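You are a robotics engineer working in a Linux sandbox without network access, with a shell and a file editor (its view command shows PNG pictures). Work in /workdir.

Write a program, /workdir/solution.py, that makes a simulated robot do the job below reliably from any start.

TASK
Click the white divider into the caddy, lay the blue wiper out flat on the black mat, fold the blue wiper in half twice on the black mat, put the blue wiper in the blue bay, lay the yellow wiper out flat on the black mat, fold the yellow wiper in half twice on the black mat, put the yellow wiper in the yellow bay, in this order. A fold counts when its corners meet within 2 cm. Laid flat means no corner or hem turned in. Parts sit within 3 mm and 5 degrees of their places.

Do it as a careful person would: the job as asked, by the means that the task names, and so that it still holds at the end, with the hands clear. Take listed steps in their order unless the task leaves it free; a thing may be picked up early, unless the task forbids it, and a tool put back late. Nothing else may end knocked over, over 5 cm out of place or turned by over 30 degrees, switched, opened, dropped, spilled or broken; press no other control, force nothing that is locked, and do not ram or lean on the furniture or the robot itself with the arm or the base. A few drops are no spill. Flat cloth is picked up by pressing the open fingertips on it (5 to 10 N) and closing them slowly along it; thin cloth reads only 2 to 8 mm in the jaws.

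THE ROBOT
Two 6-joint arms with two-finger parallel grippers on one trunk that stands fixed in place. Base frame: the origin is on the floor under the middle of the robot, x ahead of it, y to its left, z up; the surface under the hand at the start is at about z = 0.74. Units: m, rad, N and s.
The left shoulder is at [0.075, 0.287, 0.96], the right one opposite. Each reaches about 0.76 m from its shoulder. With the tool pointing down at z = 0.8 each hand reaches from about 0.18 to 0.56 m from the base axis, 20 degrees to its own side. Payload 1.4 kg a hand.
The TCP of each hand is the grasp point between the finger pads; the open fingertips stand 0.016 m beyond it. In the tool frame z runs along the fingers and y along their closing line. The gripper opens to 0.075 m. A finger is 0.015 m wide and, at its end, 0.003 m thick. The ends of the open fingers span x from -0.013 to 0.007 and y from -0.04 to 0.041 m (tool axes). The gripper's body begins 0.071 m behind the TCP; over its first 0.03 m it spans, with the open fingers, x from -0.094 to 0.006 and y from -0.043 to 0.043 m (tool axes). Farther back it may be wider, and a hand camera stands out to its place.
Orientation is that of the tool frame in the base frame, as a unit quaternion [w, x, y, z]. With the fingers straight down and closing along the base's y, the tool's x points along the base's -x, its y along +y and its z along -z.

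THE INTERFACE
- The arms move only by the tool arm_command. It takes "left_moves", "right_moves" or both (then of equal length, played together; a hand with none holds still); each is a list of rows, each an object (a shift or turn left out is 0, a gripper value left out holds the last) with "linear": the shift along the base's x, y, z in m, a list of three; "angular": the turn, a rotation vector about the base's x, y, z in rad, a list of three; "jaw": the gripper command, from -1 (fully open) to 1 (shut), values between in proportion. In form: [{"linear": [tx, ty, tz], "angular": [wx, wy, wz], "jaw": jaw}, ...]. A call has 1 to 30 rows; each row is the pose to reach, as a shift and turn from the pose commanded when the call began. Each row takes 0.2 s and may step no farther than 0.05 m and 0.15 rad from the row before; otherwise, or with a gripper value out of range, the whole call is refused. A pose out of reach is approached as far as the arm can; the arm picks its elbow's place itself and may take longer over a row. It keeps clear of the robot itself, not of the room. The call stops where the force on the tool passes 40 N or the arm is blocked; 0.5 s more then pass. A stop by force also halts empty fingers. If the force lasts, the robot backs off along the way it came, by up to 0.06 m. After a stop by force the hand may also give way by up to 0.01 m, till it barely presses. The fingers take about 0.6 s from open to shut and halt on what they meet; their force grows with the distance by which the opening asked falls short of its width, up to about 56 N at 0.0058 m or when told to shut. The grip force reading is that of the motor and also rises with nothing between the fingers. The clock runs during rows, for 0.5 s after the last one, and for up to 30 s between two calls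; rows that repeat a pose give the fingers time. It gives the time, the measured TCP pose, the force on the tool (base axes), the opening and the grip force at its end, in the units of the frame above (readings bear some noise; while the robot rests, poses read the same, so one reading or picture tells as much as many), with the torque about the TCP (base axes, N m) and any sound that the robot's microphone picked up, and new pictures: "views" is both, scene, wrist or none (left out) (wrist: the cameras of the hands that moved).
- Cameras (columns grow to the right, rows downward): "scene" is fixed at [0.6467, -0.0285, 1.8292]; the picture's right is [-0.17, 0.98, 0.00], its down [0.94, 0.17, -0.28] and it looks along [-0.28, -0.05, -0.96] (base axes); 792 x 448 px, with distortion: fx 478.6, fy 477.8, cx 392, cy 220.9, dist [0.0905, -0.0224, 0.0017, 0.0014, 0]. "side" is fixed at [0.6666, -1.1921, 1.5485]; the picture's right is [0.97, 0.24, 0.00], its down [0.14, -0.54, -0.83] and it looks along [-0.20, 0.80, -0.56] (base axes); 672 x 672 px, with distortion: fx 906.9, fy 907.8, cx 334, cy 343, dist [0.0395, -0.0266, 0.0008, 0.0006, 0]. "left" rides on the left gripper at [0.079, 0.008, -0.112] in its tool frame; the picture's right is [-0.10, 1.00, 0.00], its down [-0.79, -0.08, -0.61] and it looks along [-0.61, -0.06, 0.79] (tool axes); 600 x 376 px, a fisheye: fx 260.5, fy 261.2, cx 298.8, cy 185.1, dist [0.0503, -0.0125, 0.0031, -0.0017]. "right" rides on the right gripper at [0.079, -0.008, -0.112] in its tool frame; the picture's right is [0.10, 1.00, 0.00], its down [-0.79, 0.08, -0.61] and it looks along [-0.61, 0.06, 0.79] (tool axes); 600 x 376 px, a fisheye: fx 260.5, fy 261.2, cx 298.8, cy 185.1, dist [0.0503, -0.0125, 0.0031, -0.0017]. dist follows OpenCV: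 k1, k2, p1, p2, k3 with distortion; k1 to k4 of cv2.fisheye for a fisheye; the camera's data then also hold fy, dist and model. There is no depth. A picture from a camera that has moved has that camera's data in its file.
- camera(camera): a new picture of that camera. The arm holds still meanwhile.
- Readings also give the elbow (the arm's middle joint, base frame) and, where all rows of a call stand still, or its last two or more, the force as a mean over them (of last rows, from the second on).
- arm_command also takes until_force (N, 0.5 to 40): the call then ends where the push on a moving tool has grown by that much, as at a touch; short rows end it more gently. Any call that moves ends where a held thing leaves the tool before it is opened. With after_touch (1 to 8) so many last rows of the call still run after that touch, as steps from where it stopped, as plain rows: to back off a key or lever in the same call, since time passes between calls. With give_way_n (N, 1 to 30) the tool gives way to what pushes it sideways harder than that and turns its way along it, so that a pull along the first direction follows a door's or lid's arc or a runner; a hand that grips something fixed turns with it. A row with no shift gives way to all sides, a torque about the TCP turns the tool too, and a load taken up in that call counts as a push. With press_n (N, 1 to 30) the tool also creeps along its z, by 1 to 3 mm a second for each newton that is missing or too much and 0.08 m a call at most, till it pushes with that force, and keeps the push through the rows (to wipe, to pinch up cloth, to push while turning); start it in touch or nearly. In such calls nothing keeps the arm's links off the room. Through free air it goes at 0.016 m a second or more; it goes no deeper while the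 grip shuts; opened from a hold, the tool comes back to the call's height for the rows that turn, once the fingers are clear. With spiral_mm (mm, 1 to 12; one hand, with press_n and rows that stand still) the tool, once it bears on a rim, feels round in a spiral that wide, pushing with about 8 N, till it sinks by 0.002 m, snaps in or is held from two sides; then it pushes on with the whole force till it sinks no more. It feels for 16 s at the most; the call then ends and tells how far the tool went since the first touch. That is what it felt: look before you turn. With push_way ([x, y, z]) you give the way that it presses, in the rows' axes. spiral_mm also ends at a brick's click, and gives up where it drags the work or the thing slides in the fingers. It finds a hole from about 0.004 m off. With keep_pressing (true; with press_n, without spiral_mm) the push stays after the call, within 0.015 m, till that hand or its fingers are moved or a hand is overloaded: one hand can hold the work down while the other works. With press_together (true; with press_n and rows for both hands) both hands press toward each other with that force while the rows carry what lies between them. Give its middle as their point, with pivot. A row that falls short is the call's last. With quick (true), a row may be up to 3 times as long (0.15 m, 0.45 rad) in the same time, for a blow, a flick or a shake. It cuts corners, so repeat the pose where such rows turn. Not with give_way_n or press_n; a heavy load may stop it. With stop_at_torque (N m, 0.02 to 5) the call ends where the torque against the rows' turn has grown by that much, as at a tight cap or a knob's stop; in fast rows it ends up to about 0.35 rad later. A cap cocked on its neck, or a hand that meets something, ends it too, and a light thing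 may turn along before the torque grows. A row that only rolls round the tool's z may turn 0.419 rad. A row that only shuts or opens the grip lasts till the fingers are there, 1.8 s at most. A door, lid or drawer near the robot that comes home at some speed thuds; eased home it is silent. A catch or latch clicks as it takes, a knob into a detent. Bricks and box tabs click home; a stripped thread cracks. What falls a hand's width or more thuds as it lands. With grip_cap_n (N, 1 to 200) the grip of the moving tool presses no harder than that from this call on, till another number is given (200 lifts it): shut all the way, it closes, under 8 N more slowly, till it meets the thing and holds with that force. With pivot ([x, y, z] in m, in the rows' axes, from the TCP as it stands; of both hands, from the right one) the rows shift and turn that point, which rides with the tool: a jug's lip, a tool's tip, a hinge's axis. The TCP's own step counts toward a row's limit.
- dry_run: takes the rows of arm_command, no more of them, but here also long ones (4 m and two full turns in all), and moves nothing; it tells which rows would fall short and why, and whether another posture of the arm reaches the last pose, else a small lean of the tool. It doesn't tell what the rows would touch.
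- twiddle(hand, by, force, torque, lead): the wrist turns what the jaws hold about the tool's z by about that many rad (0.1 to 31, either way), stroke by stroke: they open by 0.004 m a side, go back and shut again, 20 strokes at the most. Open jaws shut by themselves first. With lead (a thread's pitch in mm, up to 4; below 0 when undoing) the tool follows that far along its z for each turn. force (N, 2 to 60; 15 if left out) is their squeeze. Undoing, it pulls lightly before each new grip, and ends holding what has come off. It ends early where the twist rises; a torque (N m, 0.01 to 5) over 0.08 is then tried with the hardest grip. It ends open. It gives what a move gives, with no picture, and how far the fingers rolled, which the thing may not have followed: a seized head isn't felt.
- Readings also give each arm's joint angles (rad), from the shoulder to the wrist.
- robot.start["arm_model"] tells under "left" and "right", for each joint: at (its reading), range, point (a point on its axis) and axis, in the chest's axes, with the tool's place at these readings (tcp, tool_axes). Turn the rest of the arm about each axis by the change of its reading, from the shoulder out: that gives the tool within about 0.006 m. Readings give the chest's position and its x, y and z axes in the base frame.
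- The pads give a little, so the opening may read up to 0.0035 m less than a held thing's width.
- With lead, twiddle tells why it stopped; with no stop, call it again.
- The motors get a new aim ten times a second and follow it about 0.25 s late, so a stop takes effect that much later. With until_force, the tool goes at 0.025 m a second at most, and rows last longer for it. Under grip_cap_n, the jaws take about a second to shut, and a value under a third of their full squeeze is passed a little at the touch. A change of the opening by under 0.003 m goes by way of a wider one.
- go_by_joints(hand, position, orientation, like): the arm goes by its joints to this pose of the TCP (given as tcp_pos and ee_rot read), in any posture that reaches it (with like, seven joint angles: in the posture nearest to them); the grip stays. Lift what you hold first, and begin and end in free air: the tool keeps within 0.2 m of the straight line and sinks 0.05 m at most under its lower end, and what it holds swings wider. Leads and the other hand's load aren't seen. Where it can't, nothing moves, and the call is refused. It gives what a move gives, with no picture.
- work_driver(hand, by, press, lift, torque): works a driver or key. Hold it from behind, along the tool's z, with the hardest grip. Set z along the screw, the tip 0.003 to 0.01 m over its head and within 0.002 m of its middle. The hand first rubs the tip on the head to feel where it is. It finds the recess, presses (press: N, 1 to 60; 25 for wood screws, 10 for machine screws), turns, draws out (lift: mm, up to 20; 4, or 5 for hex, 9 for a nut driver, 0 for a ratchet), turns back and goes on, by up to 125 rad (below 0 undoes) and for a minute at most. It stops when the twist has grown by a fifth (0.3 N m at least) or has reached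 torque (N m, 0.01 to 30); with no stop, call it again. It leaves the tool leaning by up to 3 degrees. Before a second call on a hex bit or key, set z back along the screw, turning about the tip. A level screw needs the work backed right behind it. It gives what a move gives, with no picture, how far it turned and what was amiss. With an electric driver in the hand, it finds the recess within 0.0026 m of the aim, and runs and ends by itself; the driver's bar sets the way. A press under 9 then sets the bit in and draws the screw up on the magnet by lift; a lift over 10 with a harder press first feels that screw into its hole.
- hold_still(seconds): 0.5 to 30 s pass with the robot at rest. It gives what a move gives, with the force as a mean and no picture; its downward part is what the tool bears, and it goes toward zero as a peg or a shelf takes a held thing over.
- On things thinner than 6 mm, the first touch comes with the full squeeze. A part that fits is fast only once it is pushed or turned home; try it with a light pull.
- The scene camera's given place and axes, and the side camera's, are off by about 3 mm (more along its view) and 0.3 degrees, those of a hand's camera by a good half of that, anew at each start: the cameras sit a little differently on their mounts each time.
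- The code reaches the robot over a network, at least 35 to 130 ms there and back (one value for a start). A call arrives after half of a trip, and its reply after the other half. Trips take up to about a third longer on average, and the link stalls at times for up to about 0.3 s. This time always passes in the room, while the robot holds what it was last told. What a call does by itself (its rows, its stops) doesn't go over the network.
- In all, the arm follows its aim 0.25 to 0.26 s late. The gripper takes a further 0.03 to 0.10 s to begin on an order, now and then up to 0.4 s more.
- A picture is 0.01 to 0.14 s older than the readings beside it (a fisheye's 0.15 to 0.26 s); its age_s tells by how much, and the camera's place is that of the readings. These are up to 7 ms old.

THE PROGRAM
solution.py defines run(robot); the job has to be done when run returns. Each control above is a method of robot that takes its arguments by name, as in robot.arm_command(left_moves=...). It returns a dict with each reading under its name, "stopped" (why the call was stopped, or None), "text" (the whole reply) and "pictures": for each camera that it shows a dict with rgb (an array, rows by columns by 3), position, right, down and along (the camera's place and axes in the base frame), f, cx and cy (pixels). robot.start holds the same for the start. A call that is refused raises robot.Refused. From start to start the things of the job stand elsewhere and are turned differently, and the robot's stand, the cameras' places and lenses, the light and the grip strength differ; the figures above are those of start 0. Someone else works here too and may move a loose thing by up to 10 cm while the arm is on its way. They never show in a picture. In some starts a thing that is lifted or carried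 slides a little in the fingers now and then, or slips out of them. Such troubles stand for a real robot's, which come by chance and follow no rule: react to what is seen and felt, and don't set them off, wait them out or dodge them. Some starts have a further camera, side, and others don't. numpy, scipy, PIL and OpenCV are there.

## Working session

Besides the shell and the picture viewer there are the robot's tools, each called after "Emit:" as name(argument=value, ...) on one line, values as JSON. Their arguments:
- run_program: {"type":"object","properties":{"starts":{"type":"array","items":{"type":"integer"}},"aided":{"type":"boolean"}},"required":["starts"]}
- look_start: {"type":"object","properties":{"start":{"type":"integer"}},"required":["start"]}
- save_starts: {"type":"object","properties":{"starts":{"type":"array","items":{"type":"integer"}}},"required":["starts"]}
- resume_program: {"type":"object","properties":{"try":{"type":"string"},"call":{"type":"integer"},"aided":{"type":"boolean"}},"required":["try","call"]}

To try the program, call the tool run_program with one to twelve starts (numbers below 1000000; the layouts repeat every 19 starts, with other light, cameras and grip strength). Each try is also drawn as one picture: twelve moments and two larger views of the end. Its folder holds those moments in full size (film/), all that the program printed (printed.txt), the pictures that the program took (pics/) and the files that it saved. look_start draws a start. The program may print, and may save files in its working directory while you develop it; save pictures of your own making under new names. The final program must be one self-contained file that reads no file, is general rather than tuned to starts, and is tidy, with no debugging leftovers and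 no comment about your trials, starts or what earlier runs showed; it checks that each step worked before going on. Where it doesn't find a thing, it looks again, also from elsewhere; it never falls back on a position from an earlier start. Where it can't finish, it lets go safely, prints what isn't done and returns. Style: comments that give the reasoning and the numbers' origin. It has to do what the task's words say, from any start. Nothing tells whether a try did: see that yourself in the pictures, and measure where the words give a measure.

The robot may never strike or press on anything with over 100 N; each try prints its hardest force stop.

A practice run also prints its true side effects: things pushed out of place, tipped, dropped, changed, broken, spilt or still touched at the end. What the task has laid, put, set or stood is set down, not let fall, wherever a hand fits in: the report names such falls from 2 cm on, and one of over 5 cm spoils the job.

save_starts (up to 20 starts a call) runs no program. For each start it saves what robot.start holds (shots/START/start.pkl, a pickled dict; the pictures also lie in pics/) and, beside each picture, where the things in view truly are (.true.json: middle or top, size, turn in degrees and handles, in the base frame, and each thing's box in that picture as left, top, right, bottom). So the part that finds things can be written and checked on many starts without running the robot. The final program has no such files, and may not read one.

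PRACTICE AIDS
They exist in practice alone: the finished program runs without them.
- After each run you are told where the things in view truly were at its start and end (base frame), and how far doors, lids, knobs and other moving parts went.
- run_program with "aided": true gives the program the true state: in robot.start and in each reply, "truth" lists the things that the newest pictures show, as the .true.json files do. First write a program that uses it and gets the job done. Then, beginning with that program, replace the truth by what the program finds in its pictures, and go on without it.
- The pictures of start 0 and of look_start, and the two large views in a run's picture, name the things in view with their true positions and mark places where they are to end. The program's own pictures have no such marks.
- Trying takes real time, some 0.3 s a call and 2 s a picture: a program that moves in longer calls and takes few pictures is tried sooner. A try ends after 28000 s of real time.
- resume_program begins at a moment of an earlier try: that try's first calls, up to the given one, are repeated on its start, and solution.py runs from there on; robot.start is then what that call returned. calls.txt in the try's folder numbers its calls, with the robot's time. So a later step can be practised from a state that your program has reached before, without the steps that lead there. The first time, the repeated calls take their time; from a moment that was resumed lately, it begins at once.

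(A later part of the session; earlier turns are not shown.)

View /workdir/tmp/all1.png

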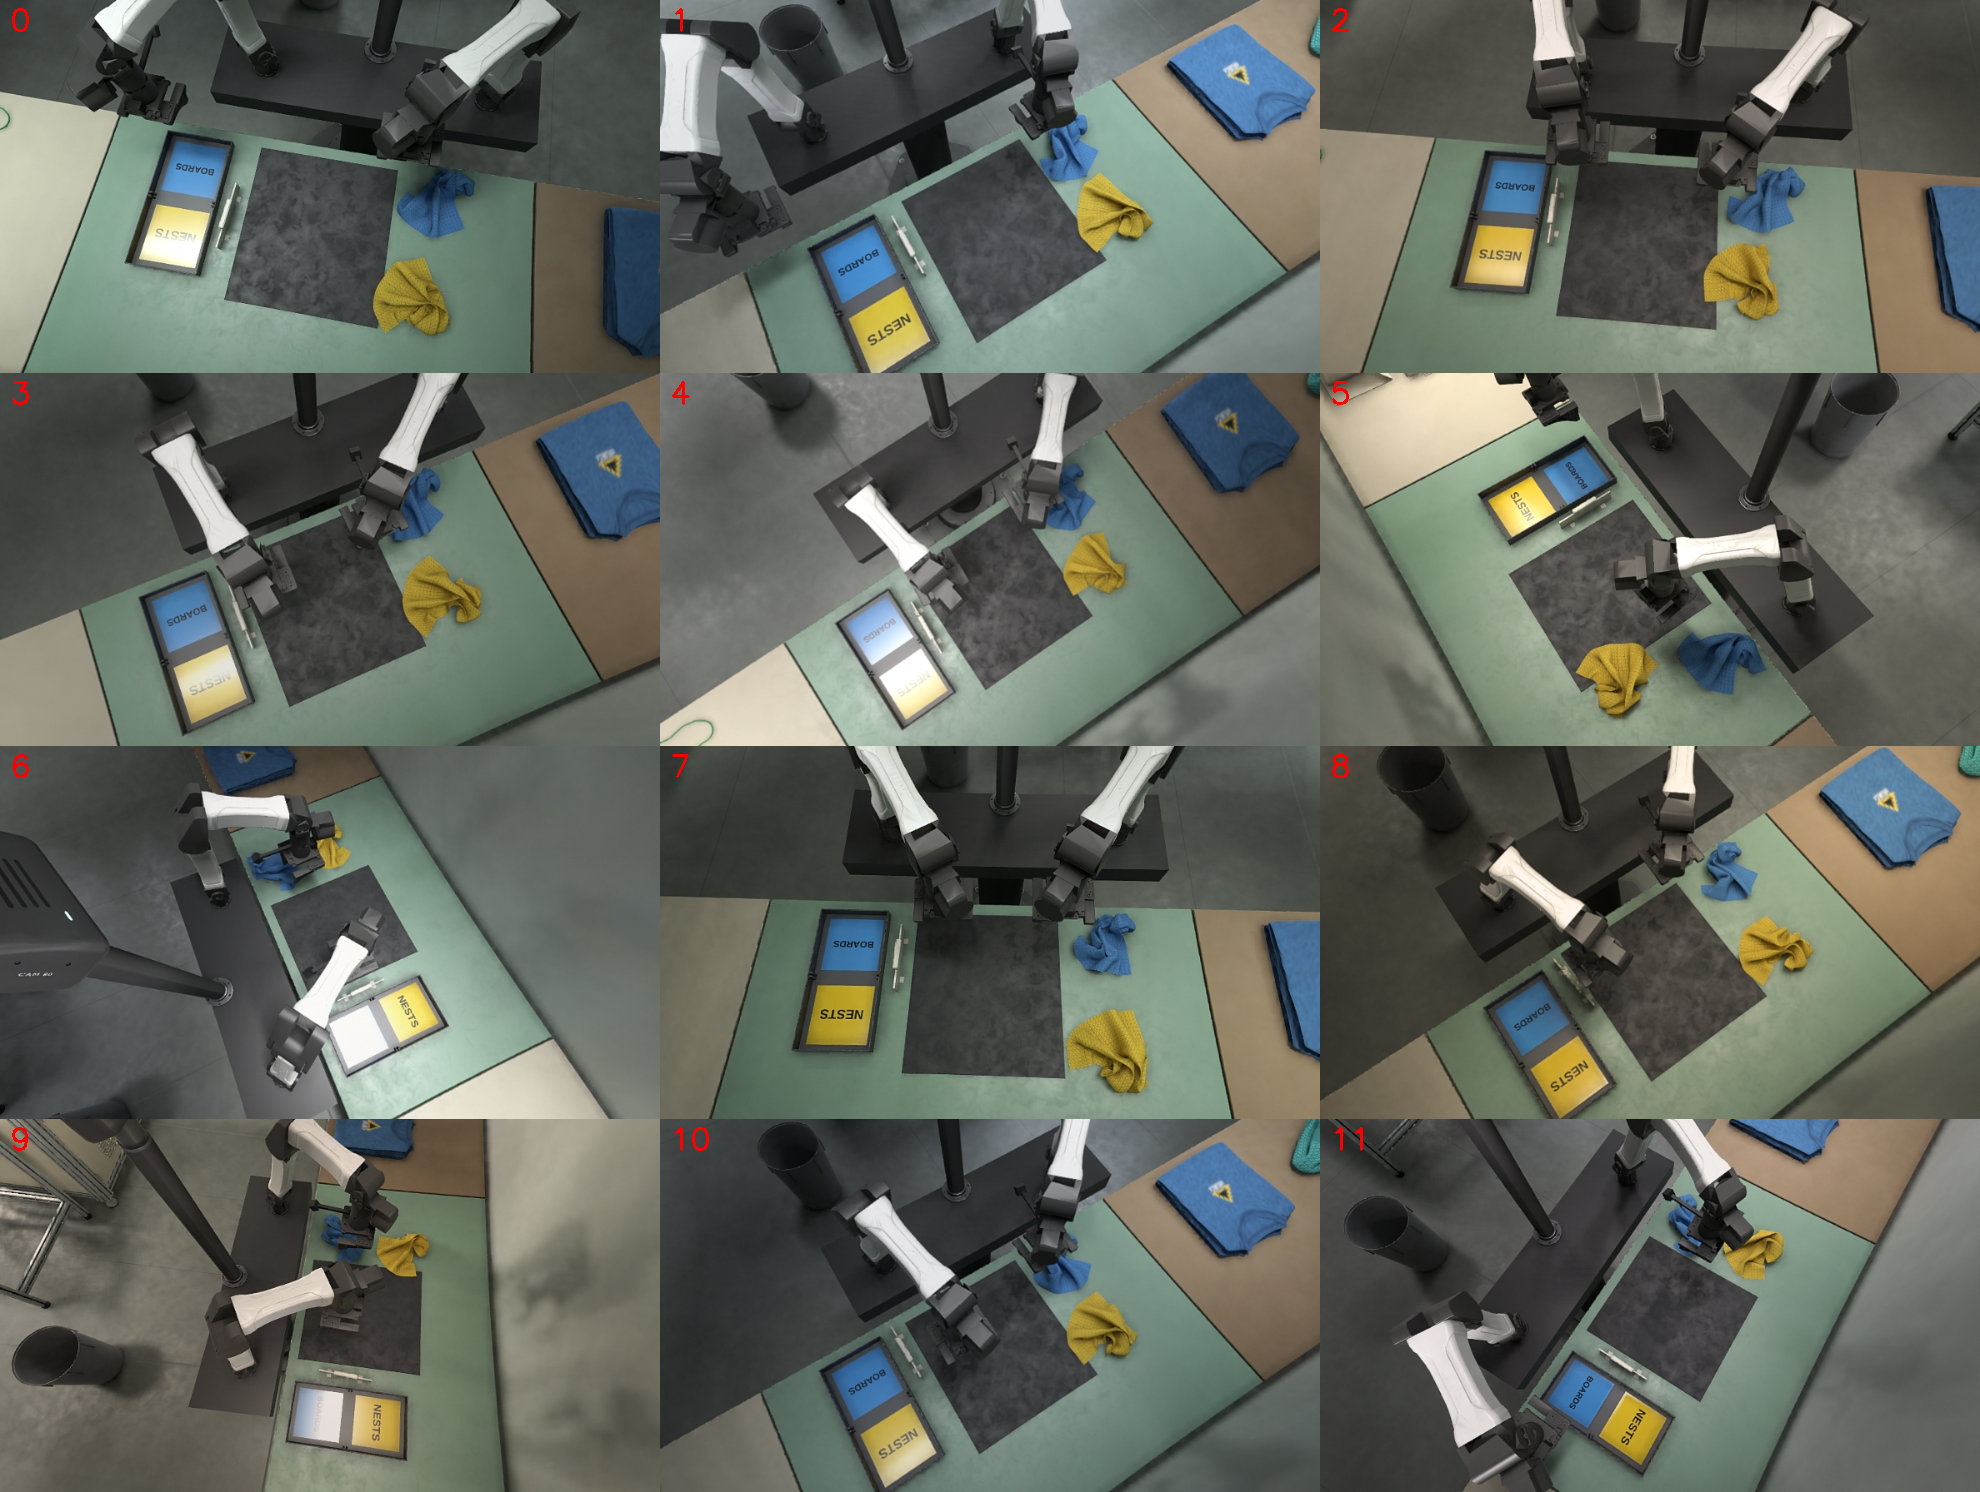

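View /workdir/tmp/all2.png

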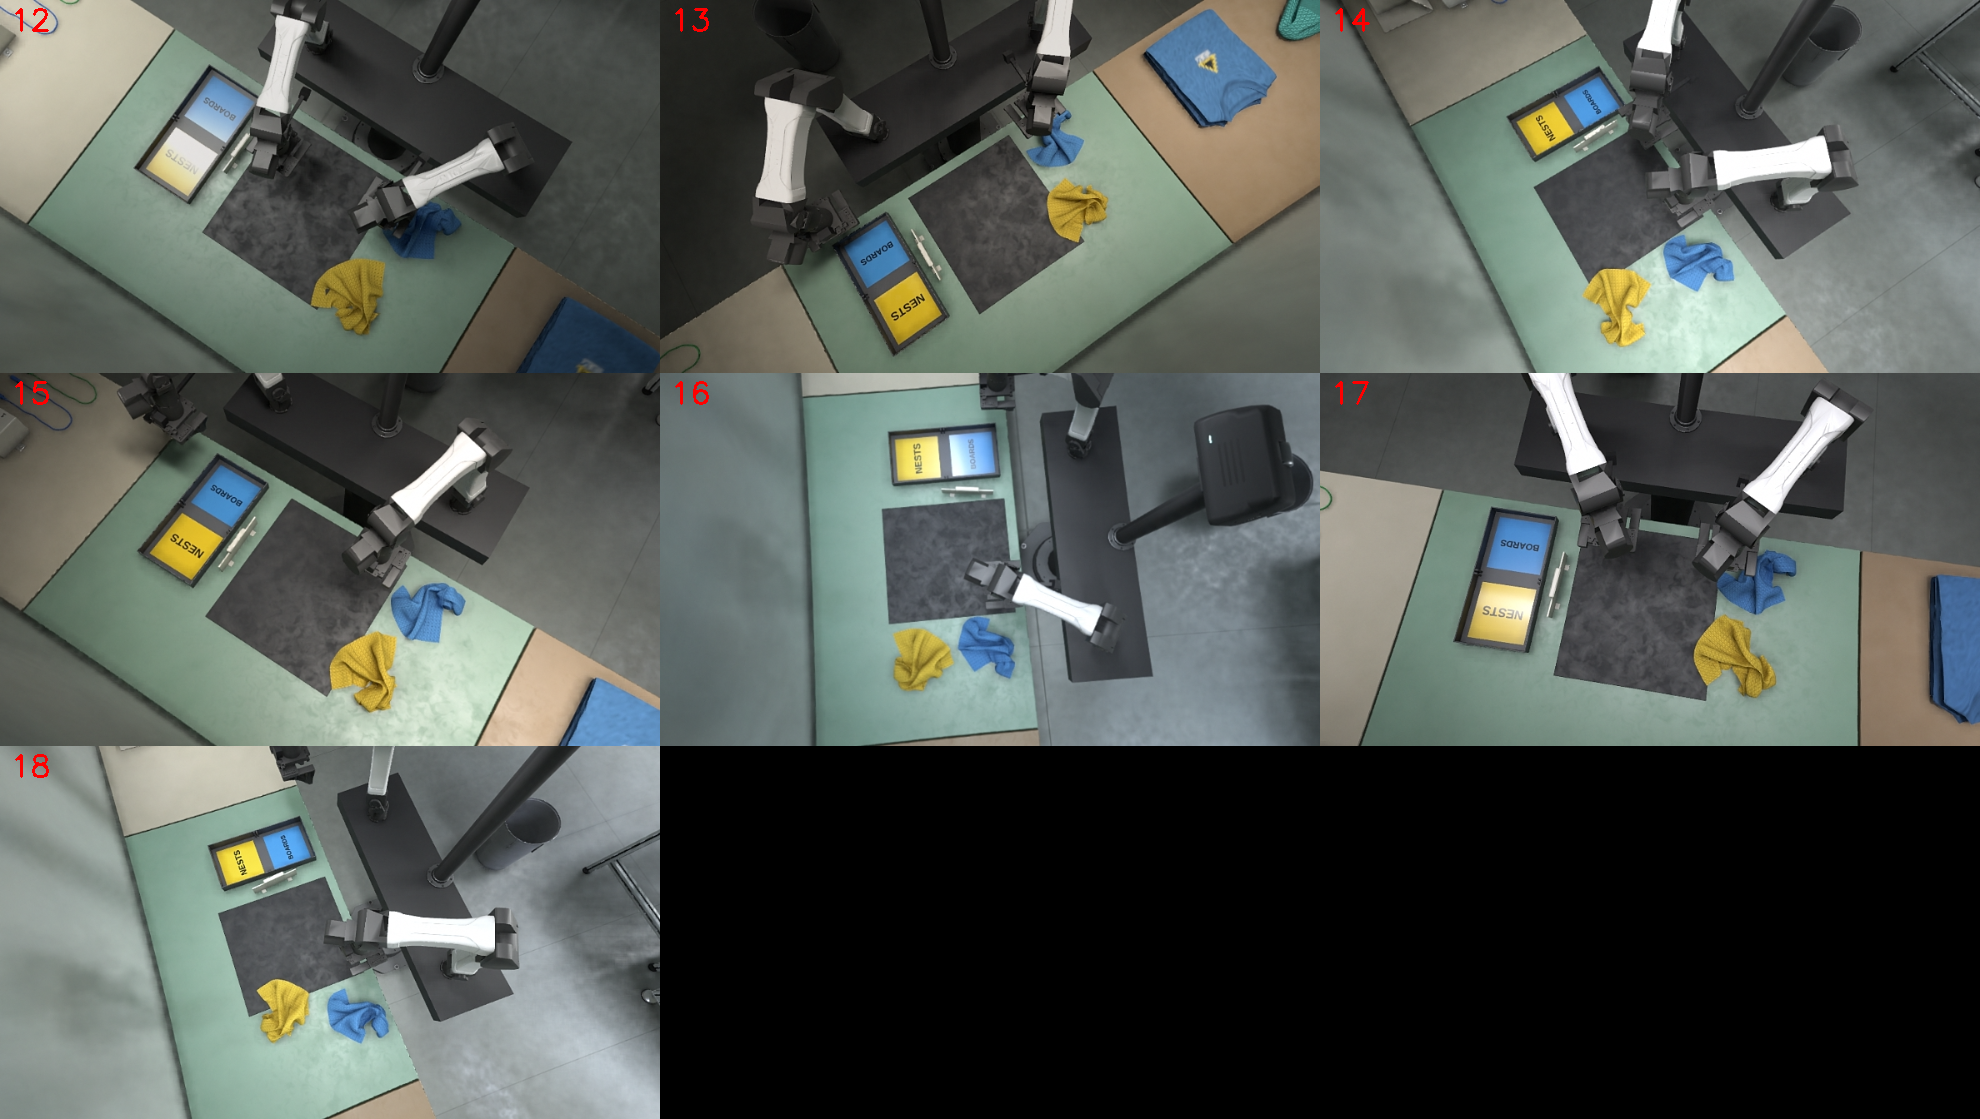

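```bash
cd /workdir; python3 -c "
import pickle, numpy as np, cv2, json
for s in range(19):
    d=pickle.load(open(f'shots/{s}/start.pkl','rb'))
    print(s, d['left_tcp_pos'], d['right_tcp_pos'],d['left_ee_rot'])
    for t in json.load(open(f'shots/{s}/pics/000_scene.true.json'))['things']:
        t.pop('box',0); t.pop('corners',0)
        print('    ',*t.values())
"
```

```text
0 [0.2598, 0.083, 1.0157] [0.2373, -0.491, 0.9593] [-0.001, 0.002, 1.0, -0.003]
     white divider [0.473, -0.329, 0.771] [0.179, 0.028, 0.062] -3.0 0 [0.74, 0.802]
     blue wiper [0.311, 0.233, 0.759] 0.806 [[0.251, 0.325, 0.741], [0.273, 0.221, 0.741], [0.31, 0.146, 0.741], [0.39, 0.306, 0.743]] 0.31
     black mat [0.47, -0.09, 0.743] [0.4, 0.43] -90.0
     blue bay [0.356, -0.46, 0.744] [0.178, 0.18] -90.0
     yellow wiper [0.608, 0.206, 0.757] 0.798 [[0.574, 0.253, 0.741], [0.655, 0.202, 0.741], [0.692, 0.13, 0.741], [0.486, 0.208, 0.741]] 0.33
     yellow bay [0.544, -0.46, 0.744] [0.178, 0.18] -90.0
     wiper caddy [0.45, -0.46, 0.758] [0.186, 0.376, 0.036] -90.0 0 [0.74, 0.776]
1 [0.3453, 0.1934, 0.9589] [0.2731, -0.4484, 0.9602] [0.002, 0.001, 1.0, 0.0]
     white divider [0.438, -0.227, 0.771] [0.179, 0.028, 0.062] 1.0 0 [0.74, 0.802]
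     blue wiper [0.395, 0.321, 0.76] 0.803 [[0.341, 0.409, 0.741], [0.361, 0.308, 0.741], [0.394, 0.225, 0.741], [0.461, 0.392, 0.743]] 0.31
     black mat [0.52, 0.01, 0.743] [0.4, 0.43] -90.0
     blue bay [0.406, -0.36, 0.744] [0.178, 0.18] -90.0
     yellow wiper [0.654, 0.312, 0.756] 0.802 [[0.636, 0.361, 0.741], [0.703, 0.306, 0.741], [0.707, 0.198, 0.75], [0.52, 0.35, 0.741]] 0.36
     yellow bay [0.594, -0.36, 0.744] [0.178, 0.18] -90.0
     wiper caddy [0.5, -0.36, 0.758] [0.186, 0.376, 0.036] -90.0 0 [0.74, 0.776]
2 [0.3232, 0.0862, 0.9591] [0.3166, -0.2341, 1.0053] [0.002, 0.001, 1.0, 0.001]
     white divider [0.424, -0.333, 0.771] [0.179, 0.028, 0.062] 2.0 0 [0.74, 0.802]
     blue wiper [0.321, 0.248, 0.762] 0.807 [[0.276, 0.338, 0.741], [0.282, 0.236, 0.741], [0.331, 0.142, 0.741], [0.39, 0.315, 0.743]] 0.3
     black mat [0.47, -0.09, 0.743] [0.4, 0.43] -90.0
     blue bay [0.356, -0.46, 0.744] [0.178, 0.18] -90.0
     yellow wiper [0.576, 0.195, 0.758] 0.801 [[0.566, 0.26, 0.741], [0.625, 0.181, 0.741], [0.621, 0.081, 0.744], [0.458, 0.233, 0.741]] 0.33
     yellow bay [0.544, -0.46, 0.744] [0.178, 0.18] -90.0
     wiper caddy [0.45, -0.46, 0.758] [0.186, 0.376, 0.036] -90.0 0 [0.74, 0.776]
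3 [0.2736, 0.0153, 0.959] [0.3004, -0.2563, 0.9837] [0.002, 0.001, 1.0, 0.0]
     white divider [0.37, -0.37, 0.771] [0.179, 0.028, 0.062] 0.0 0 [0.74, 0.802]
     blue wiper [0.247, 0.204, 0.76] 0.804 [[0.194, 0.272, 0.741], [0.202, 0.175, 0.741], [0.285, 0.087, 0.741], [0.32, 0.271, 0.743]] 0.3
     black mat [0.42, -0.14, 0.743] [0.4, 0.43] -90.0
     blue bay [0.306, -0.51, 0.744] [0.178, 0.18] -90.0
     yellow wiper [0.544, 0.17, 0.757] 0.796 [[0.505, 0.233, 0.741], [0.6, 0.185, 0.741], [0.614, 0.068, 0.748], [0.411, 0.177, 0.741]] 0.36
     yellow bay [0.494, -0.51, 0.744] [0.178, 0.18] -90.0
     wiper caddy [0.4, -0.51, 0.758] [0.186, 0.376, 0.036] -90.0 0 [0.74, 0.776]
4 [0.2683, 0.0502, 0.9998] [0.3028, -0.253, 1.0108] [-0.001, 0.002, 1.0, -0.003]
     white divider [0.428, -0.382, 0.771] [0.179, 0.028, 0.062] -3.0 0 [0.74, 0.802]
     blue wiper [0.319, 0.212, 0.76] 0.801 [[0.259, 0.302, 0.741], [0.279, 0.21, 0.741], [0.308, 0.121, 0.741], [0.396, 0.278, 0.743]] 0.29
     black mat [0.47, -0.14, 0.743] [0.4, 0.43] -90.0
     blue bay [0.356, -0.51, 0.744] [0.178, 0.18] -90.0
     yellow wiper [0.588, 0.162, 0.758] 0.801 [[0.612, 0.222, 0.743], [0.636, 0.136, 0.741], [0.6, 0.046, 0.745], [0.488, 0.24, 0.741]] 0.32
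     yellow bay [0.544, -0.51, 0.744] [0.178, 0.18] -90.0
     wiper caddy [0.45, -0.51, 0.758] [0.186, 0.376, 0.036] -90.0 0 [0.74, 0.776]
5 [0.3128, 0.1157, 0.9855] [0.2547, -0.4701, 0.9942] [-0.001, 0.001, 1.0, -0.004]
     white divider [0.347, -0.28, 0.771] [0.179, 0.028, 0.062] 1.0 0 [0.74, 0.802]
     blue wiper [0.259, 0.297, 0.759] 0.8 [[0.196, 0.389, 0.741], [0.236, 0.291, 0.741], [0.297, 0.195, 0.741], [0.31, 0.388, 0.743]] 0.31
     black mat [0.42, -0.04, 0.743] [0.4, 0.43] -90.0
     blue bay [0.306, -0.41, 0.744] [0.178, 0.18] -90.0
     yellow wiper [0.544, 0.201, 0.758] 0.797 [[0.528, 0.255, 0.746], [0.593, 0.209, 0.741], [0.62, 0.108, 0.745], [0.427, 0.216, 0.741]] 0.33
     yellow bay [0.494, -0.41, 0.744] [0.178, 0.18] -90.0
     wiper caddy [0.4, -0.41, 0.758] [0.186, 0.376, 0.036] -90.0 0 [0.74, 0.776]
6 [0.3103, 0.2462, 0.9589] [0.3206, -0.0948, 0.959] [0.003, 0.001, 1.0, 0.0]
     white divider [0.374, -0.18, 0.771] [0.179, 0.028, 0.062] 0.0 0 [0.74, 0.802]
     blue wiper [0.258, 0.406, 0.758] 0.806 [[0.194, 0.498, 0.741], [0.236, 0.398, 0.741], [0.264, 0.302, 0.741], [0.332, 0.482, 0.743]] 0.32
     black mat [0.42, 0.06, 0.743] [0.4, 0.43] -90.0
     blue bay [0.306, -0.31, 0.744] [0.178, 0.18] -90.0
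     yellow wiper [0.522, 0.423, 0.757] 0.801 [[0.493, 0.494, 0.741], [0.582, 0.436, 0.741], [0.597, 0.344, 0.741], [0.404, 0.427, 0.741]] 0.34
     yellow bay [0.494, -0.31, 0.744] [0.178, 0.18] -90.0
     wiper caddy [0.4, -0.31, 0.758] [0.186, 0.376, 0.036] -90.0 0 [0.74, 0.776]
7 [0.3104, 0.123, 0.9841] [0.3041, -0.1375, 0.9588] [-0.001, 0.001, 1.0, -0.002]
     white divider [0.396, -0.275, 0.771] [0.179, 0.028, 0.062] 0.0 0 [0.74, 0.802]
     blue wiper [0.325, 0.29, 0.763] 0.811 [[0.246, 0.356, 0.741], [0.298, 0.286, 0.741], [0.316, 0.213, 0.741], [0.419, 0.348, 0.744]] 0.26
     black mat [0.47, -0.04, 0.743] [0.4, 0.43] -90.0
     blue bay [0.356, -0.41, 0.744] [0.178, 0.18] -90.0
     yellow wiper [0.635, 0.287, 0.757] 0.801 [[0.626, 0.358, 0.741], [0.681, 0.268, 0.741], [0.664, 0.173, 0.745], [0.512, 0.341, 0.741]] 0.35
     yellow bay [0.544, -0.41, 0.744] [0.178, 0.18] -90.0
     wiper caddy [0.45, -0.41, 0.758] [0.186, 0.376, 0.036] -90.0 0 [0.74, 0.776]
8 [0.2592, 0.085, 1.0191] [0.3443, -0.1939, 0.9589] [-0.001, 0.001, 1.0, -0.003]
     white divider [0.345, -0.264, 0.771] [0.179, 0.028, 0.062] 7.0 0 [0.74, 0.802]
     blue wiper [0.308, 0.305, 0.761] 0.805 [[0.249, 0.395, 0.741], [0.286, 0.303, 0.741], [0.305, 0.217, 0.741], [0.375, 0.382, 0.743]] 0.28
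     black mat [0.47, -0.04, 0.743] [0.4, 0.43] -90.0
     blue bay [0.356, -0.41, 0.744] [0.178, 0.18] -90.0
     yellow wiper [0.604, 0.276, 0.757] 0.799 [[0.594, 0.358, 0.741], [0.662, 0.286, 0.741], [0.656, 0.169, 0.743], [0.496, 0.314, 0.741]] 0.33
     yellow bay [0.544, -0.41, 0.744] [0.178, 0.18] -90.0
     wiper caddy [0.45, -0.41, 0.758] [0.186, 0.376, 0.036] -90.0 0 [0.74, 0.776]
9 [0.3097, 0.126, 0.9869] [0.303, -0.1379, 1.009] [0.001, 0.001, 1.0, -0.001]
     white divider [0.377, -0.279, 0.771] [0.179, 0.028, 0.062] -4.0 0 [0.74, 0.802]
     blue wiper [0.295, 0.271, 0.76] 0.803 [[0.241, 0.359, 0.741], [0.261, 0.258, 0.741], [0.294, 0.175, 0.741], [0.361, 0.342, 0.743]] 0.31
     black mat [0.42, -0.04, 0.743] [0.4, 0.43] -90.0
     blue bay [0.306, -0.41, 0.744] [0.178, 0.18] -90.0
     yellow wiper [0.573, 0.25, 0.757] 0.798 [[0.564, 0.323, 0.741], [0.629, 0.239, 0.741], [0.614, 0.137, 0.744], [0.459, 0.299, 0.741]] 0.35
     yellow bay [0.494, -0.41, 0.744] [0.178, 0.18] -90.0
     wiper caddy [0.4, -0.41, 0.758] [0.186, 0.376, 0.036] -90.0 0 [0.74, 0.776]
10 [0.2689, 0.0535, 0.9589] [0.3516, -0.2322, 0.9591] [0.003, 0.001, 1.0, 0.001]
     white divider [0.292, -0.375, 0.771] [0.179, 0.028, 0.062] -179.0 0 [0.74, 0.802]
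     blue wiper [0.279, 0.178, 0.761] 0.804 [[0.22, 0.261, 0.741], [0.244, 0.174, 0.741], [0.274, 0.081, 0.741], [0.348, 0.257, 0.743]] 0.31
     black mat [0.42, -0.14, 0.743] [0.4, 0.43] -90.0
     blue bay [0.306, -0.51, 0.744] [0.178, 0.18] -90.0
     yellow wiper [0.552, 0.156, 0.757] 0.798 [[0.547, 0.228, 0.741], [0.605, 0.148, 0.741], [0.592, 0.043, 0.744], [0.429, 0.215, 0.741]] 0.36
     yellow bay [0.494, -0.51, 0.744] [0.178, 0.18] -90.0
     wiper caddy [0.4, -0.51, 0.758] [0.186, 0.376, 0.036] -90.0 0 [0.74, 0.776]
11 [0.3536, 0.175, 0.9588] [0.2738, -0.4431, 1.0154] [0.0, 0.002, 1.0, -0.003]
     white divider [0.37, -0.22, 0.771] [0.179, 0.028, 0.062] 0.0 0 [0.74, 0.802]
     blue wiper [0.295, 0.321, 0.76] 0.803 [[0.241, 0.409, 0.741], [0.261, 0.308, 0.741], [0.294, 0.225, 0.741], [0.361, 0.392, 0.743]] 0.31
     black mat [0.42, 0.01, 0.743] [0.4, 0.43] -90.0
     blue bay [0.306, -0.36, 0.744] [0.178, 0.18] -90.0
     yellow wiper [0.557, 0.359, 0.758] 0.798 [[0.553, 0.424, 0.742], [0.609, 0.351, 0.741], [0.625, 0.281, 0.741], [0.429, 0.354, 0.741]] 0.32
     yellow bay [0.494, -0.36, 0.744] [0.178, 0.18] -90.0
     wiper caddy [0.4, -0.36, 0.758] [0.186, 0.376, 0.036] -90.0 0 [0.74, 0.776]
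12 [0.3193, 0.0997, 0.959] [0.3455, -0.1908, 0.9591] [0.001, 0.001, 1.0, -0.005]
     white divider [0.416, -0.331, 0.771] [0.179, 0.028, 0.062] -1.0 0 [0.74, 0.802]
     blue wiper [0.315, 0.232, 0.76] 0.801 [[0.25, 0.313, 0.741], [0.281, 0.217, 0.741], [0.328, 0.131, 0.741], [0.38, 0.312, 0.743]] 0.3
     black mat [0.47, -0.09, 0.743] [0.4, 0.43] -90.0
     blue bay [0.356, -0.46, 0.744] [0.178, 0.18] -90.0
     yellow wiper [0.609, 0.187, 0.757] 0.796 [[0.594, 0.265, 0.741], [0.663, 0.197, 0.741], [0.684, 0.088, 0.747], [0.467, 0.2, 0.741]] 0.38
     yellow bay [0.544, -0.46, 0.744] [0.178, 0.18] -90.0
     wiper caddy [0.45, -0.46, 0.758] [0.186, 0.376, 0.036] -90.0 0 [0.74, 0.776]
13 [0.265, 0.0657, 0.9804] [0.2166, -0.5085, 0.9584] [-0.001, 0.002, 1.0, -0.004]
     white divider [0.445, -0.379, 0.771] [0.179, 0.028, 0.062] -2.0 0 [0.74, 0.802]
     blue wiper [0.338, 0.187, 0.762] 0.806 [[0.276, 0.274, 0.741], [0.312, 0.191, 0.741], [0.335, 0.076, 0.744], [0.413, 0.261, 0.743]] 0.3
     black mat [0.47, -0.14, 0.743] [0.4, 0.43] -90.0
     blue bay [0.356, -0.51, 0.744] [0.178, 0.18] -90.0
     yellow wiper [0.592, 0.119, 0.759] 0.803 [[0.548, 0.188, 0.741], [0.638, 0.135, 0.741], [0.677, 0.041, 0.744], [0.482, 0.132, 0.741]] 0.33
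     yellow bay [0.544, -0.51, 0.744] [0.178, 0.18] -90.0
     wiper caddy [0.45, -0.51, 0.758] [0.186, 0.376, 0.036] -90.0 0 [0.74, 0.776]
14 [0.297, 0.1536, 0.9838] [0.2667, -0.0611, 1.012] [0.001, 0.001, 1.0, 0.001]
     white divider [0.412, -0.226, 0.771] [0.179, 0.028, 0.062] 3.0 0 [0.74, 0.802]
     blue wiper [0.345, 0.321, 0.76] 0.803 [[0.291, 0.409, 0.741], [0.311, 0.308, 0.741], [0.344, 0.225, 0.741], [0.411, 0.392, 0.743]] 0.31
     black mat [0.47, 0.01, 0.743] [0.4, 0.43] -90.0
     blue bay [0.356, -0.36, 0.744] [0.178, 0.18] -90.0
     yellow wiper [0.646, 0.305, 0.756] 0.793 [[0.602, 0.373, 0.741], [0.701, 0.328, 0.741], [0.721, 0.206, 0.741], [0.52, 0.295, 0.741]] 0.36
     yellow bay [0.544, -0.36, 0.744] [0.178, 0.18] -90.0
     wiper caddy [0.45, -0.36, 0.758] [0.186, 0.376, 0.036] -90.0 0 [0.74, 0.776]
15 [0.3374, 0.2028, 0.959] [0.2851, -0.422, 0.956] [-0.003, 0.002, 1.0, -0.002]
     white divider [0.467, -0.18, 0.771] [0.179, 0.028, 0.062] 1.0 0 [0.74, 0.802]
     blue wiper [0.324, 0.369, 0.762] 0.808 [[0.258, 0.447, 0.741], [0.296, 0.369, 0.741], [0.311, 0.278, 0.741], [0.401, 0.44, 0.743]] 0.28
     black mat [0.47, 0.06, 0.743] [0.4, 0.43] -90.0
     blue bay [0.356, -0.31, 0.744] [0.178, 0.18] -90.0
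     yellow wiper [0.583, 0.338, 0.759] 0.802 [[0.56, 0.401, 0.741], [0.643, 0.337, 0.741], [0.662, 0.262, 0.744], [0.449, 0.335, 0.741]] 0.33
     yellow bay [0.544, -0.31, 0.744] [0.178, 0.18] -90.0
     wiper caddy [0.45, -0.31, 0.758] [0.186, 0.376, 0.036] -90.0 0 [0.74, 0.776]
16 [0.309, 0.1262, 0.9989] [0.2719, -0.4477, 0.9585] [0.0, 0.002, 1.0, -0.003]
     white divider [0.431, -0.219, 0.771] [0.179, 0.028, 0.062] 173.0 0 [0.74, 0.802]
     blue wiper [0.395, 0.321, 0.76] 0.803 [[0.341, 0.409, 0.741], [0.361, 0.308, 0.741], [0.394, 0.225, 0.741], [0.461, 0.392, 0.743]] 0.31
     black mat [0.52, 0.01, 0.743] [0.4, 0.43] -90.0
     blue bay [0.406, -0.36, 0.744] [0.178, 0.18] -90.0
     yellow wiper [0.65, 0.353, 0.756] 0.795 [[0.616, 0.405, 0.741], [0.701, 0.343, 0.741], [0.724, 0.242, 0.741], [0.527, 0.358, 0.741]] 0.36
     yellow bay [0.594, -0.36, 0.744] [0.178, 0.18] -90.0
     wiper caddy [0.5, -0.36, 0.758] [0.186, 0.376, 0.036] -90.0 0 [0.74, 0.776]
17 [0.3102, 0.1263, 0.9588] [0.3077, -0.1285, 0.9589] [0.002, 0.001, 1.0, 0.0]
     white divider [0.452, -0.275, 0.771] [0.179, 0.028, 0.062] -2.0 0 [0.74, 0.802]
     blue wiper [0.337, 0.274, 0.761] 0.802 [[0.282, 0.363, 0.744], [0.301, 0.276, 0.741], [0.338, 0.164, 0.741], [0.394, 0.344, 0.741]] 0.28
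     black mat [0.47, -0.04, 0.743] [0.4, 0.43] -90.0
     blue bay [0.356, -0.41, 0.744] [0.178, 0.18] -90.0
     yellow wiper [0.576, 0.238, 0.759] 0.804 [[0.556, 0.306, 0.741], [0.645, 0.237, 0.741], [0.648, 0.158, 0.747], [0.471, 0.238, 0.743]] 0.32
     yellow bay [0.544, -0.41, 0.744] [0.178, 0.18] -90.0
     wiper caddy [0.45, -0.41, 0.758] [0.186, 0.376, 0.036] -90.0 0 [0.74, 0.776]
18 [0.2944, 0.1584, 0.9866] [0.2705, -0.446, 0.9941] [0.001, 0.002, 1.0, 0.001]
     white divider [0.493, -0.229, 0.771] [0.179, 0.028, 0.062] 6.0 0 [0.74, 0.802]
     blue wiper [0.366, 0.348, 0.76] 0.805 [[0.303, 0.423, 0.741], [0.339, 0.343, 0.741], [0.39, 0.238, 0.741], [0.406, 0.426, 0.742]] 0.29
     black mat [0.52, 0.01, 0.743] [0.4, 0.43] -90.0
     blue bay [0.406, -0.36, 0.744] [0.178, 0.18] -90.0
     yellow wiper [0.626, 0.246, 0.76] 0.801 [[0.622, 0.319, 0.741], [0.69, 0.246, 0.743], [0.684, 0.135, 0.746], [0.54, 0.278, 0.741]] 0.32
     yellow bay [0.594, -0.36, 0.744] [0.178, 0.18] -90.0
     wiper caddy [0.5, -0.36, 0.758] [0.186, 0.376, 0.036] -90.0 0 [0.74, 0.776]
```

```bash
cd /workdir; cat > lib0.py <<'EOF'
import pickle, json, numpy as np, cv2
def load(s):
    d=pickle.load(open(f'/workdir/shots/{s}/start.pkl','rb'))
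    t={x['name']:x for x in json.load(open(f'/workdir/shots/{s}/pics/000_scene.true.json'))['things']}
    return d,t
def project(c,P):
    P=np.asarray(P,float); d=P-np.asarray(c['position'])
    x=d@np.asarray(c['right']);y=d@np.asarray(c['down']);z=d@np.asarray(c['along'])
    k=np.asarray(c.get('dist',np.zeros(5)))
    if c.get('model')=='fisheye':
        r=np.hypot(x,y)+1e-12; th=np.arctan2(r,z); t2=th*th
        td=th*(1+t2*(k[0]+t2*(k[1]+t2*(k[2]+t2*k[3]))))
        u=x/r*td; v=y/r*td
    else:
        a=x/z;b=y/z;r2=a*a+b*b; s=1+r2*(k[0]+r2*(k[1]+r2*k[4]))
        u=a*s+2*k[2]*a*b+k[3]*(r2+2*a*a); v=b*s+k[2]*(r2+2*b*b)+2*k[3]*a*b
    return np.stack([c['f']*u+c['cx'],c.get('fy',c['f'])*v+c['cy']],-1)
def topview(c,x0,x1,y0,y1,z,res):
    xs=np.arange(x0,x1,res); ys=np.arange(y0,y1,res)
    X,Y=np.meshgrid(xs,ys,indexing='ij')
    uv=project(c,np.stack([X,Y,X*0+z],-1)).astype(np.float32)
    return cv2.remap(c['rgb'],uv[...,0],uv[...,1],cv2.INTER_CUBIC)
def loadpic(path):
    c=json.load(open(path[:-4]+'.json')); c['rgb']=cv2.imread(path)[:,:,::-1].copy(); return c
def sheet(ims,n,path,labels=None):
    h=max(i.shape[0] for i in ims); w=max(i.shape[1] for i in ims)
    out=np.zeros((h*((len(ims)+n-1)//n),w*n,3),np.uint8)
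    for k,i in enumerate(ims):
        i=np.ascontiguousarray(i).copy()
        if labels is not None: cv2.putText(i,str(labels[k]),(4,18),0,0.55,(255,60,60),2)
        out[(k//n)*h:(k//n)*h+i.shape[0],(k%n)*w:(k%n)*w+i.shape[1]]=i
    cv2.imwrite(path,out[:,:,::-1])
EOF
python3 -c "
from lib0 import *
ims=[];ims2=[];ims3=[]
for s in range(19):
    d,t=load(s)
    for nm,L in (('blue wiper',ims),('yellow wiper',ims2)):
        c=t[nm]['centre']
        im=topview(d['pictures']['scene'],c[0]-.16,c[0]+.16,c[1]-.16,c[1]+.16,0.742,0.001)[:320,:320].copy()
        for i,p in enumerate(t[nm]['own_corners']):
            q=(int((p[1]-c[1]+.16)*1000),int((p[0]-c[0]+.16)*1000))
            cv2.circle(im,q,3,(255,0,0),-1); cv2.putText(im,str(i),q,0,0.5,(255,255,255),1)
        L.append(im)
    c=d['pictures']['side']; u=project(c,t['white divider']['centre']).astype(int)
    im=cv2.getRectSubPix(c['rgb'],(200,130),(float(u[0]),float(u[1]+20)))
    ims3.append(cv2.resize(im,None,fx=2.5,fy=2.5,interpolation=cv2.INTER_CUBIC))
sheet(ims[:10]+ims2[:10],5,'tmp/a.png',list(range(10))*2)
sheet(ims3[:12],3,'tmp/b.png',range(12))
"
```

```text
(no output)
```

View /workdir/tmp/a.png

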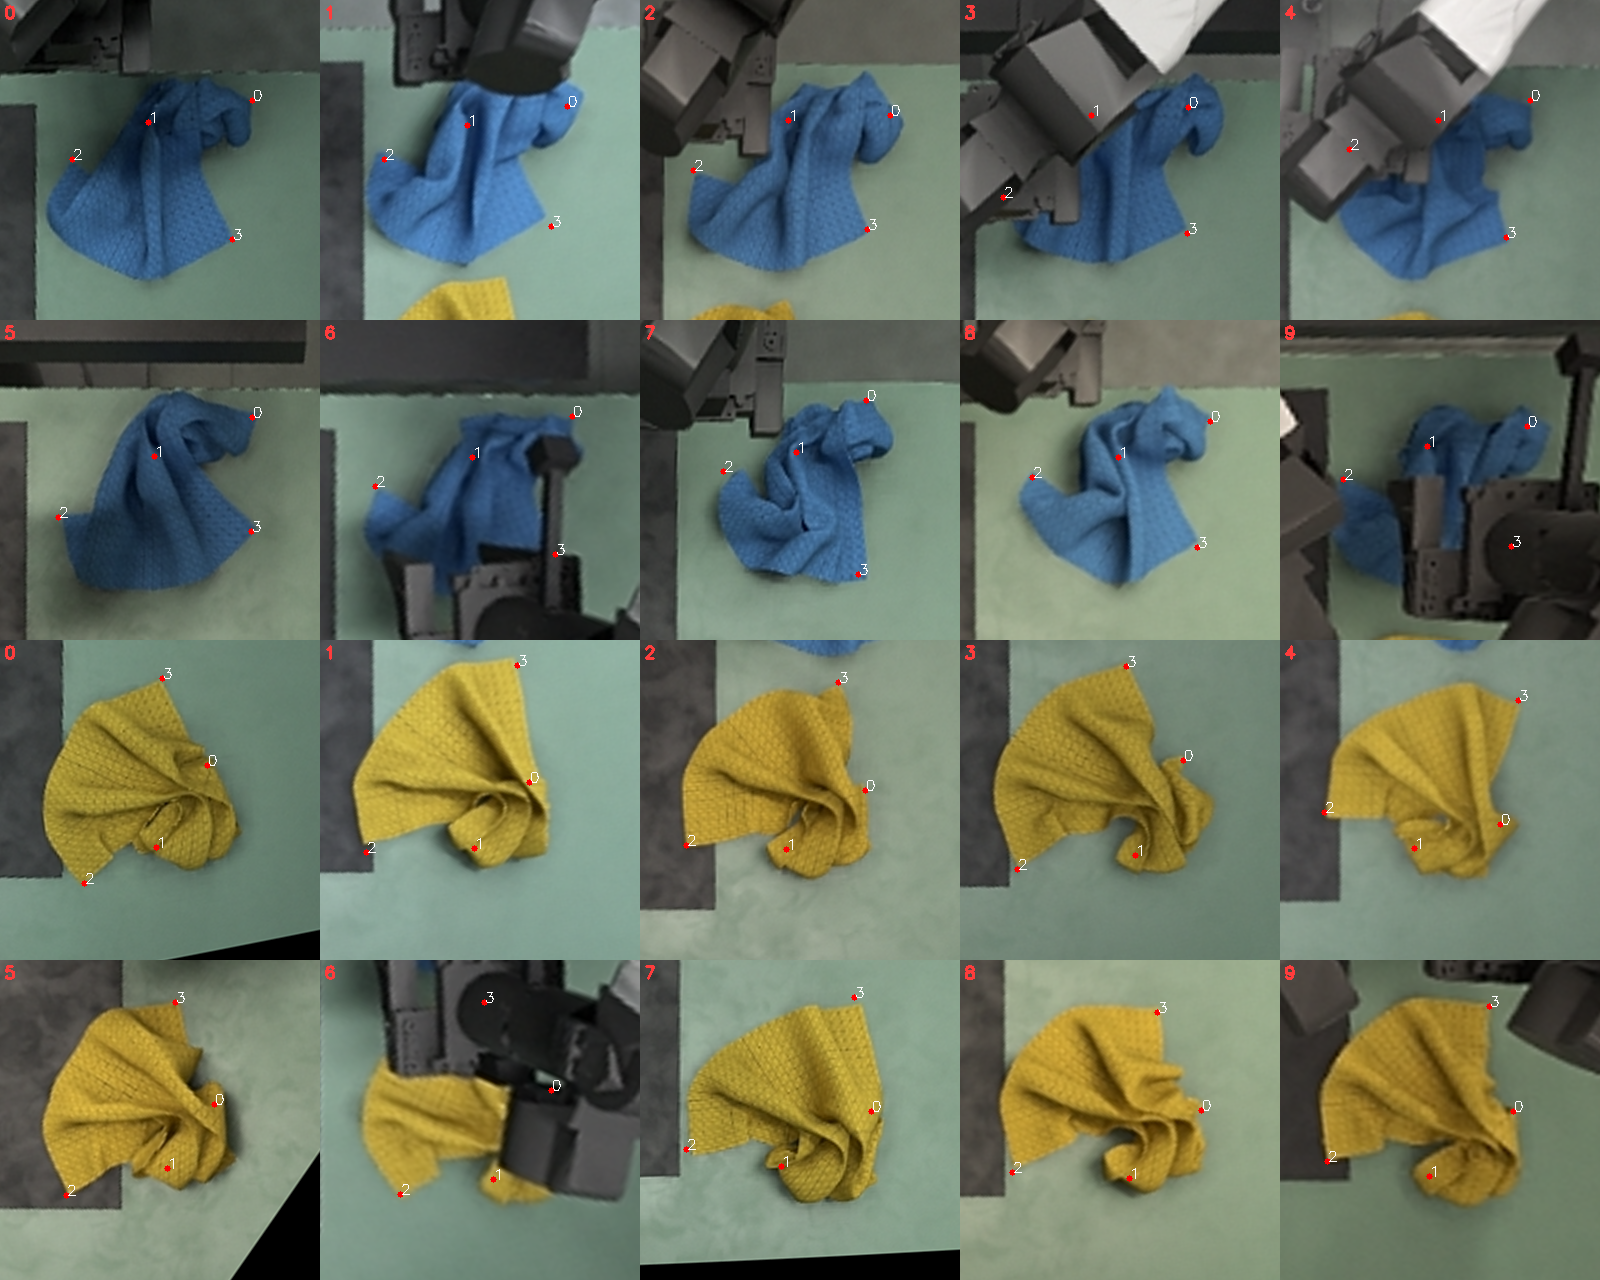

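View /workdir/tmp/b.png

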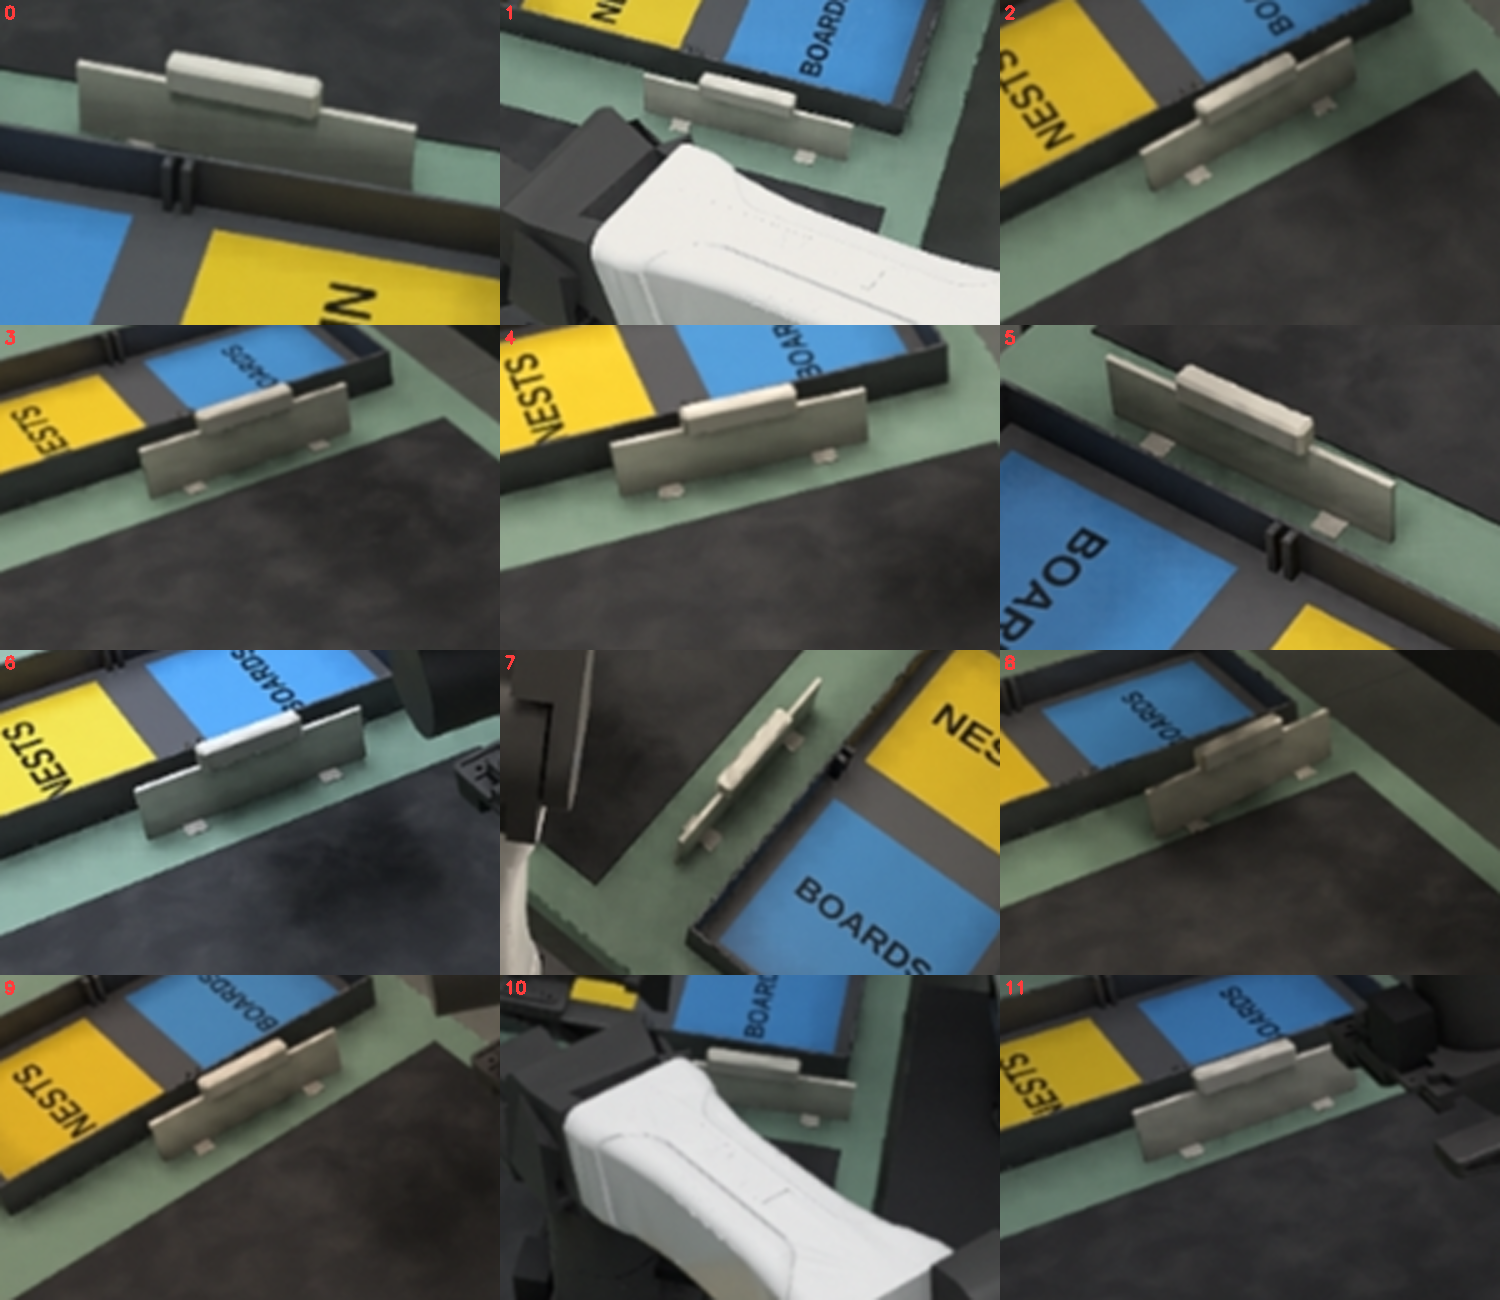

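```bash
cd /workdir; cat > solution.py <<'EOF'
import time, os, sys, pickle, numpy as np
from scipy.spatial.transform import Rotation as Rot
def R_of(q): return Rot.from_quat([q[1],q[2],q[3],q[0]])
DOWN=Rot.from_matrix(np.diag([-1.,1,-1]))
def run(robot):
    print(os.getcwd(), os.path.exists('/workdir/lib0.py'))
    st={'r':robot.start}
    def go(views=None,jaw=None,**goals):
        r=st['r']; n=1; d={}
        kw={k:goals.pop(k) for k in list(goals) if k not in('left','right')}
        for h,(p,R) in goals.items():
            dp=np.array(p)-r[h+'_tcp_pos']; w=(R*R_of(r[h+'_ee_rot']).inv()).as_rotvec()
            d[h]=(dp,w); n=max(n,int(np.linalg.norm(dp)/0.04)+1,int(np.linalg.norm(w)/0.13)+1)
        for h,(dp,w) in d.items():
            kw[h+'_moves']=[dict(linear=list(dp*k/n),angular=list(w*k/n),**({} if jaw is None else {'jaw':jaw})) for k in range(1,n+1)]
        if views: kw['views']=views
        t=time.time(); r=st['r']=robot.arm_command(**kw)
        print('--- real %.1f rows %d t %.2f'%(time.time()-t,n,r['t']), r['stopped'])
        for h,(p,R) in goals.items():
            print(h,p,r[h+'_tcp_pos'],np.degrees((R_of(r[h+'_ee_rot'])*R.inv()).as_rotvec()).round(1),r[h+'_force'],r[h+'_finger_gap'])
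        return r
    T={x['name']:x for x in robot.start['truth']} if isinstance(robot.start['truth'],list) else None
    print(robot.start['truth'])
    dv=T['white divider']; c=dv['centre']; Rz=lambda a:Rot.from_euler('z',a,degrees=True)
    r=go(right=([c[0],c[1],0.88],Rz(dv['yaw'])*DOWN),left=([0.35,0.03,0.88],DOWN),views='both'); print(r['text']); print(r.keys())
    r=go(right=([c[0],c[1],0.83],Rz(dv['yaw'])*DOWN),left=([0.35,0.03,0.79],DOWN),views='wrist',jaw=0)
    r=go(left=([0.35,0.03,0.74],DOWN),views='wrist',until_force=5); print(r['text'])
    r=robot.arm_command(left_moves=[{}]*5,press_n=7); print(r['text'])
    r=st['r']=robot.arm_command(left_moves=[{'jaw':j} for j in (.2,.4,.6,.8,1)],press_n=7,views='wrist'); print(r['text'])
    r=go(right=([c[0],c[1],0.88],Rz(dv['yaw'])*DOWN),left=([0.35,0.03,0.88],DOWN))
    k=T['wiper caddy']['centre']
    r=go(right=([k[0],k[1],0.86],Rz(90)*DOWN),views='wrist',jaw=-1)
    r=go(right=([k[0],k[1]+.03,0.81],Rz(90)*DOWN),views='wrist')
    r=go(right=([k[0],k[1]+.04,0.78],Rz(90)*DOWN),views='wrist')
    r=go(right=([k[0],k[1],0.86],Rz(90)*DOWN))
    r=go(right=([k[0],k[1],0.86],Rz(0)*DOWN),views='wrist')
    r=go(right=([k[0],k[1],0.86],Rz(-90)*DOWN),views='wrist')
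    r=go(right=([k[0],k[1]-.04,0.79],Rz(-90)*DOWN),views='wrist')
    r=go(right=([k[0],k[1]-.04,0.9],Rz(-90)*DOWN))
    r=go(left=([0.7,0.0,0.9],DOWN)); print(r['text'])
    r=go(left=([0.4,0.1,0.9],DOWN)); print(r['text'])
    t=time.time();r=robot.camera(camera='scene');print(time.time()-t,r.keys(),r['text'])
    t=time.time();r=robot.dry_run(left_moves=[{'linear':[.3,0,0]}]);print(time.time()-t,r)
EOF
```

```text
(no output)
```

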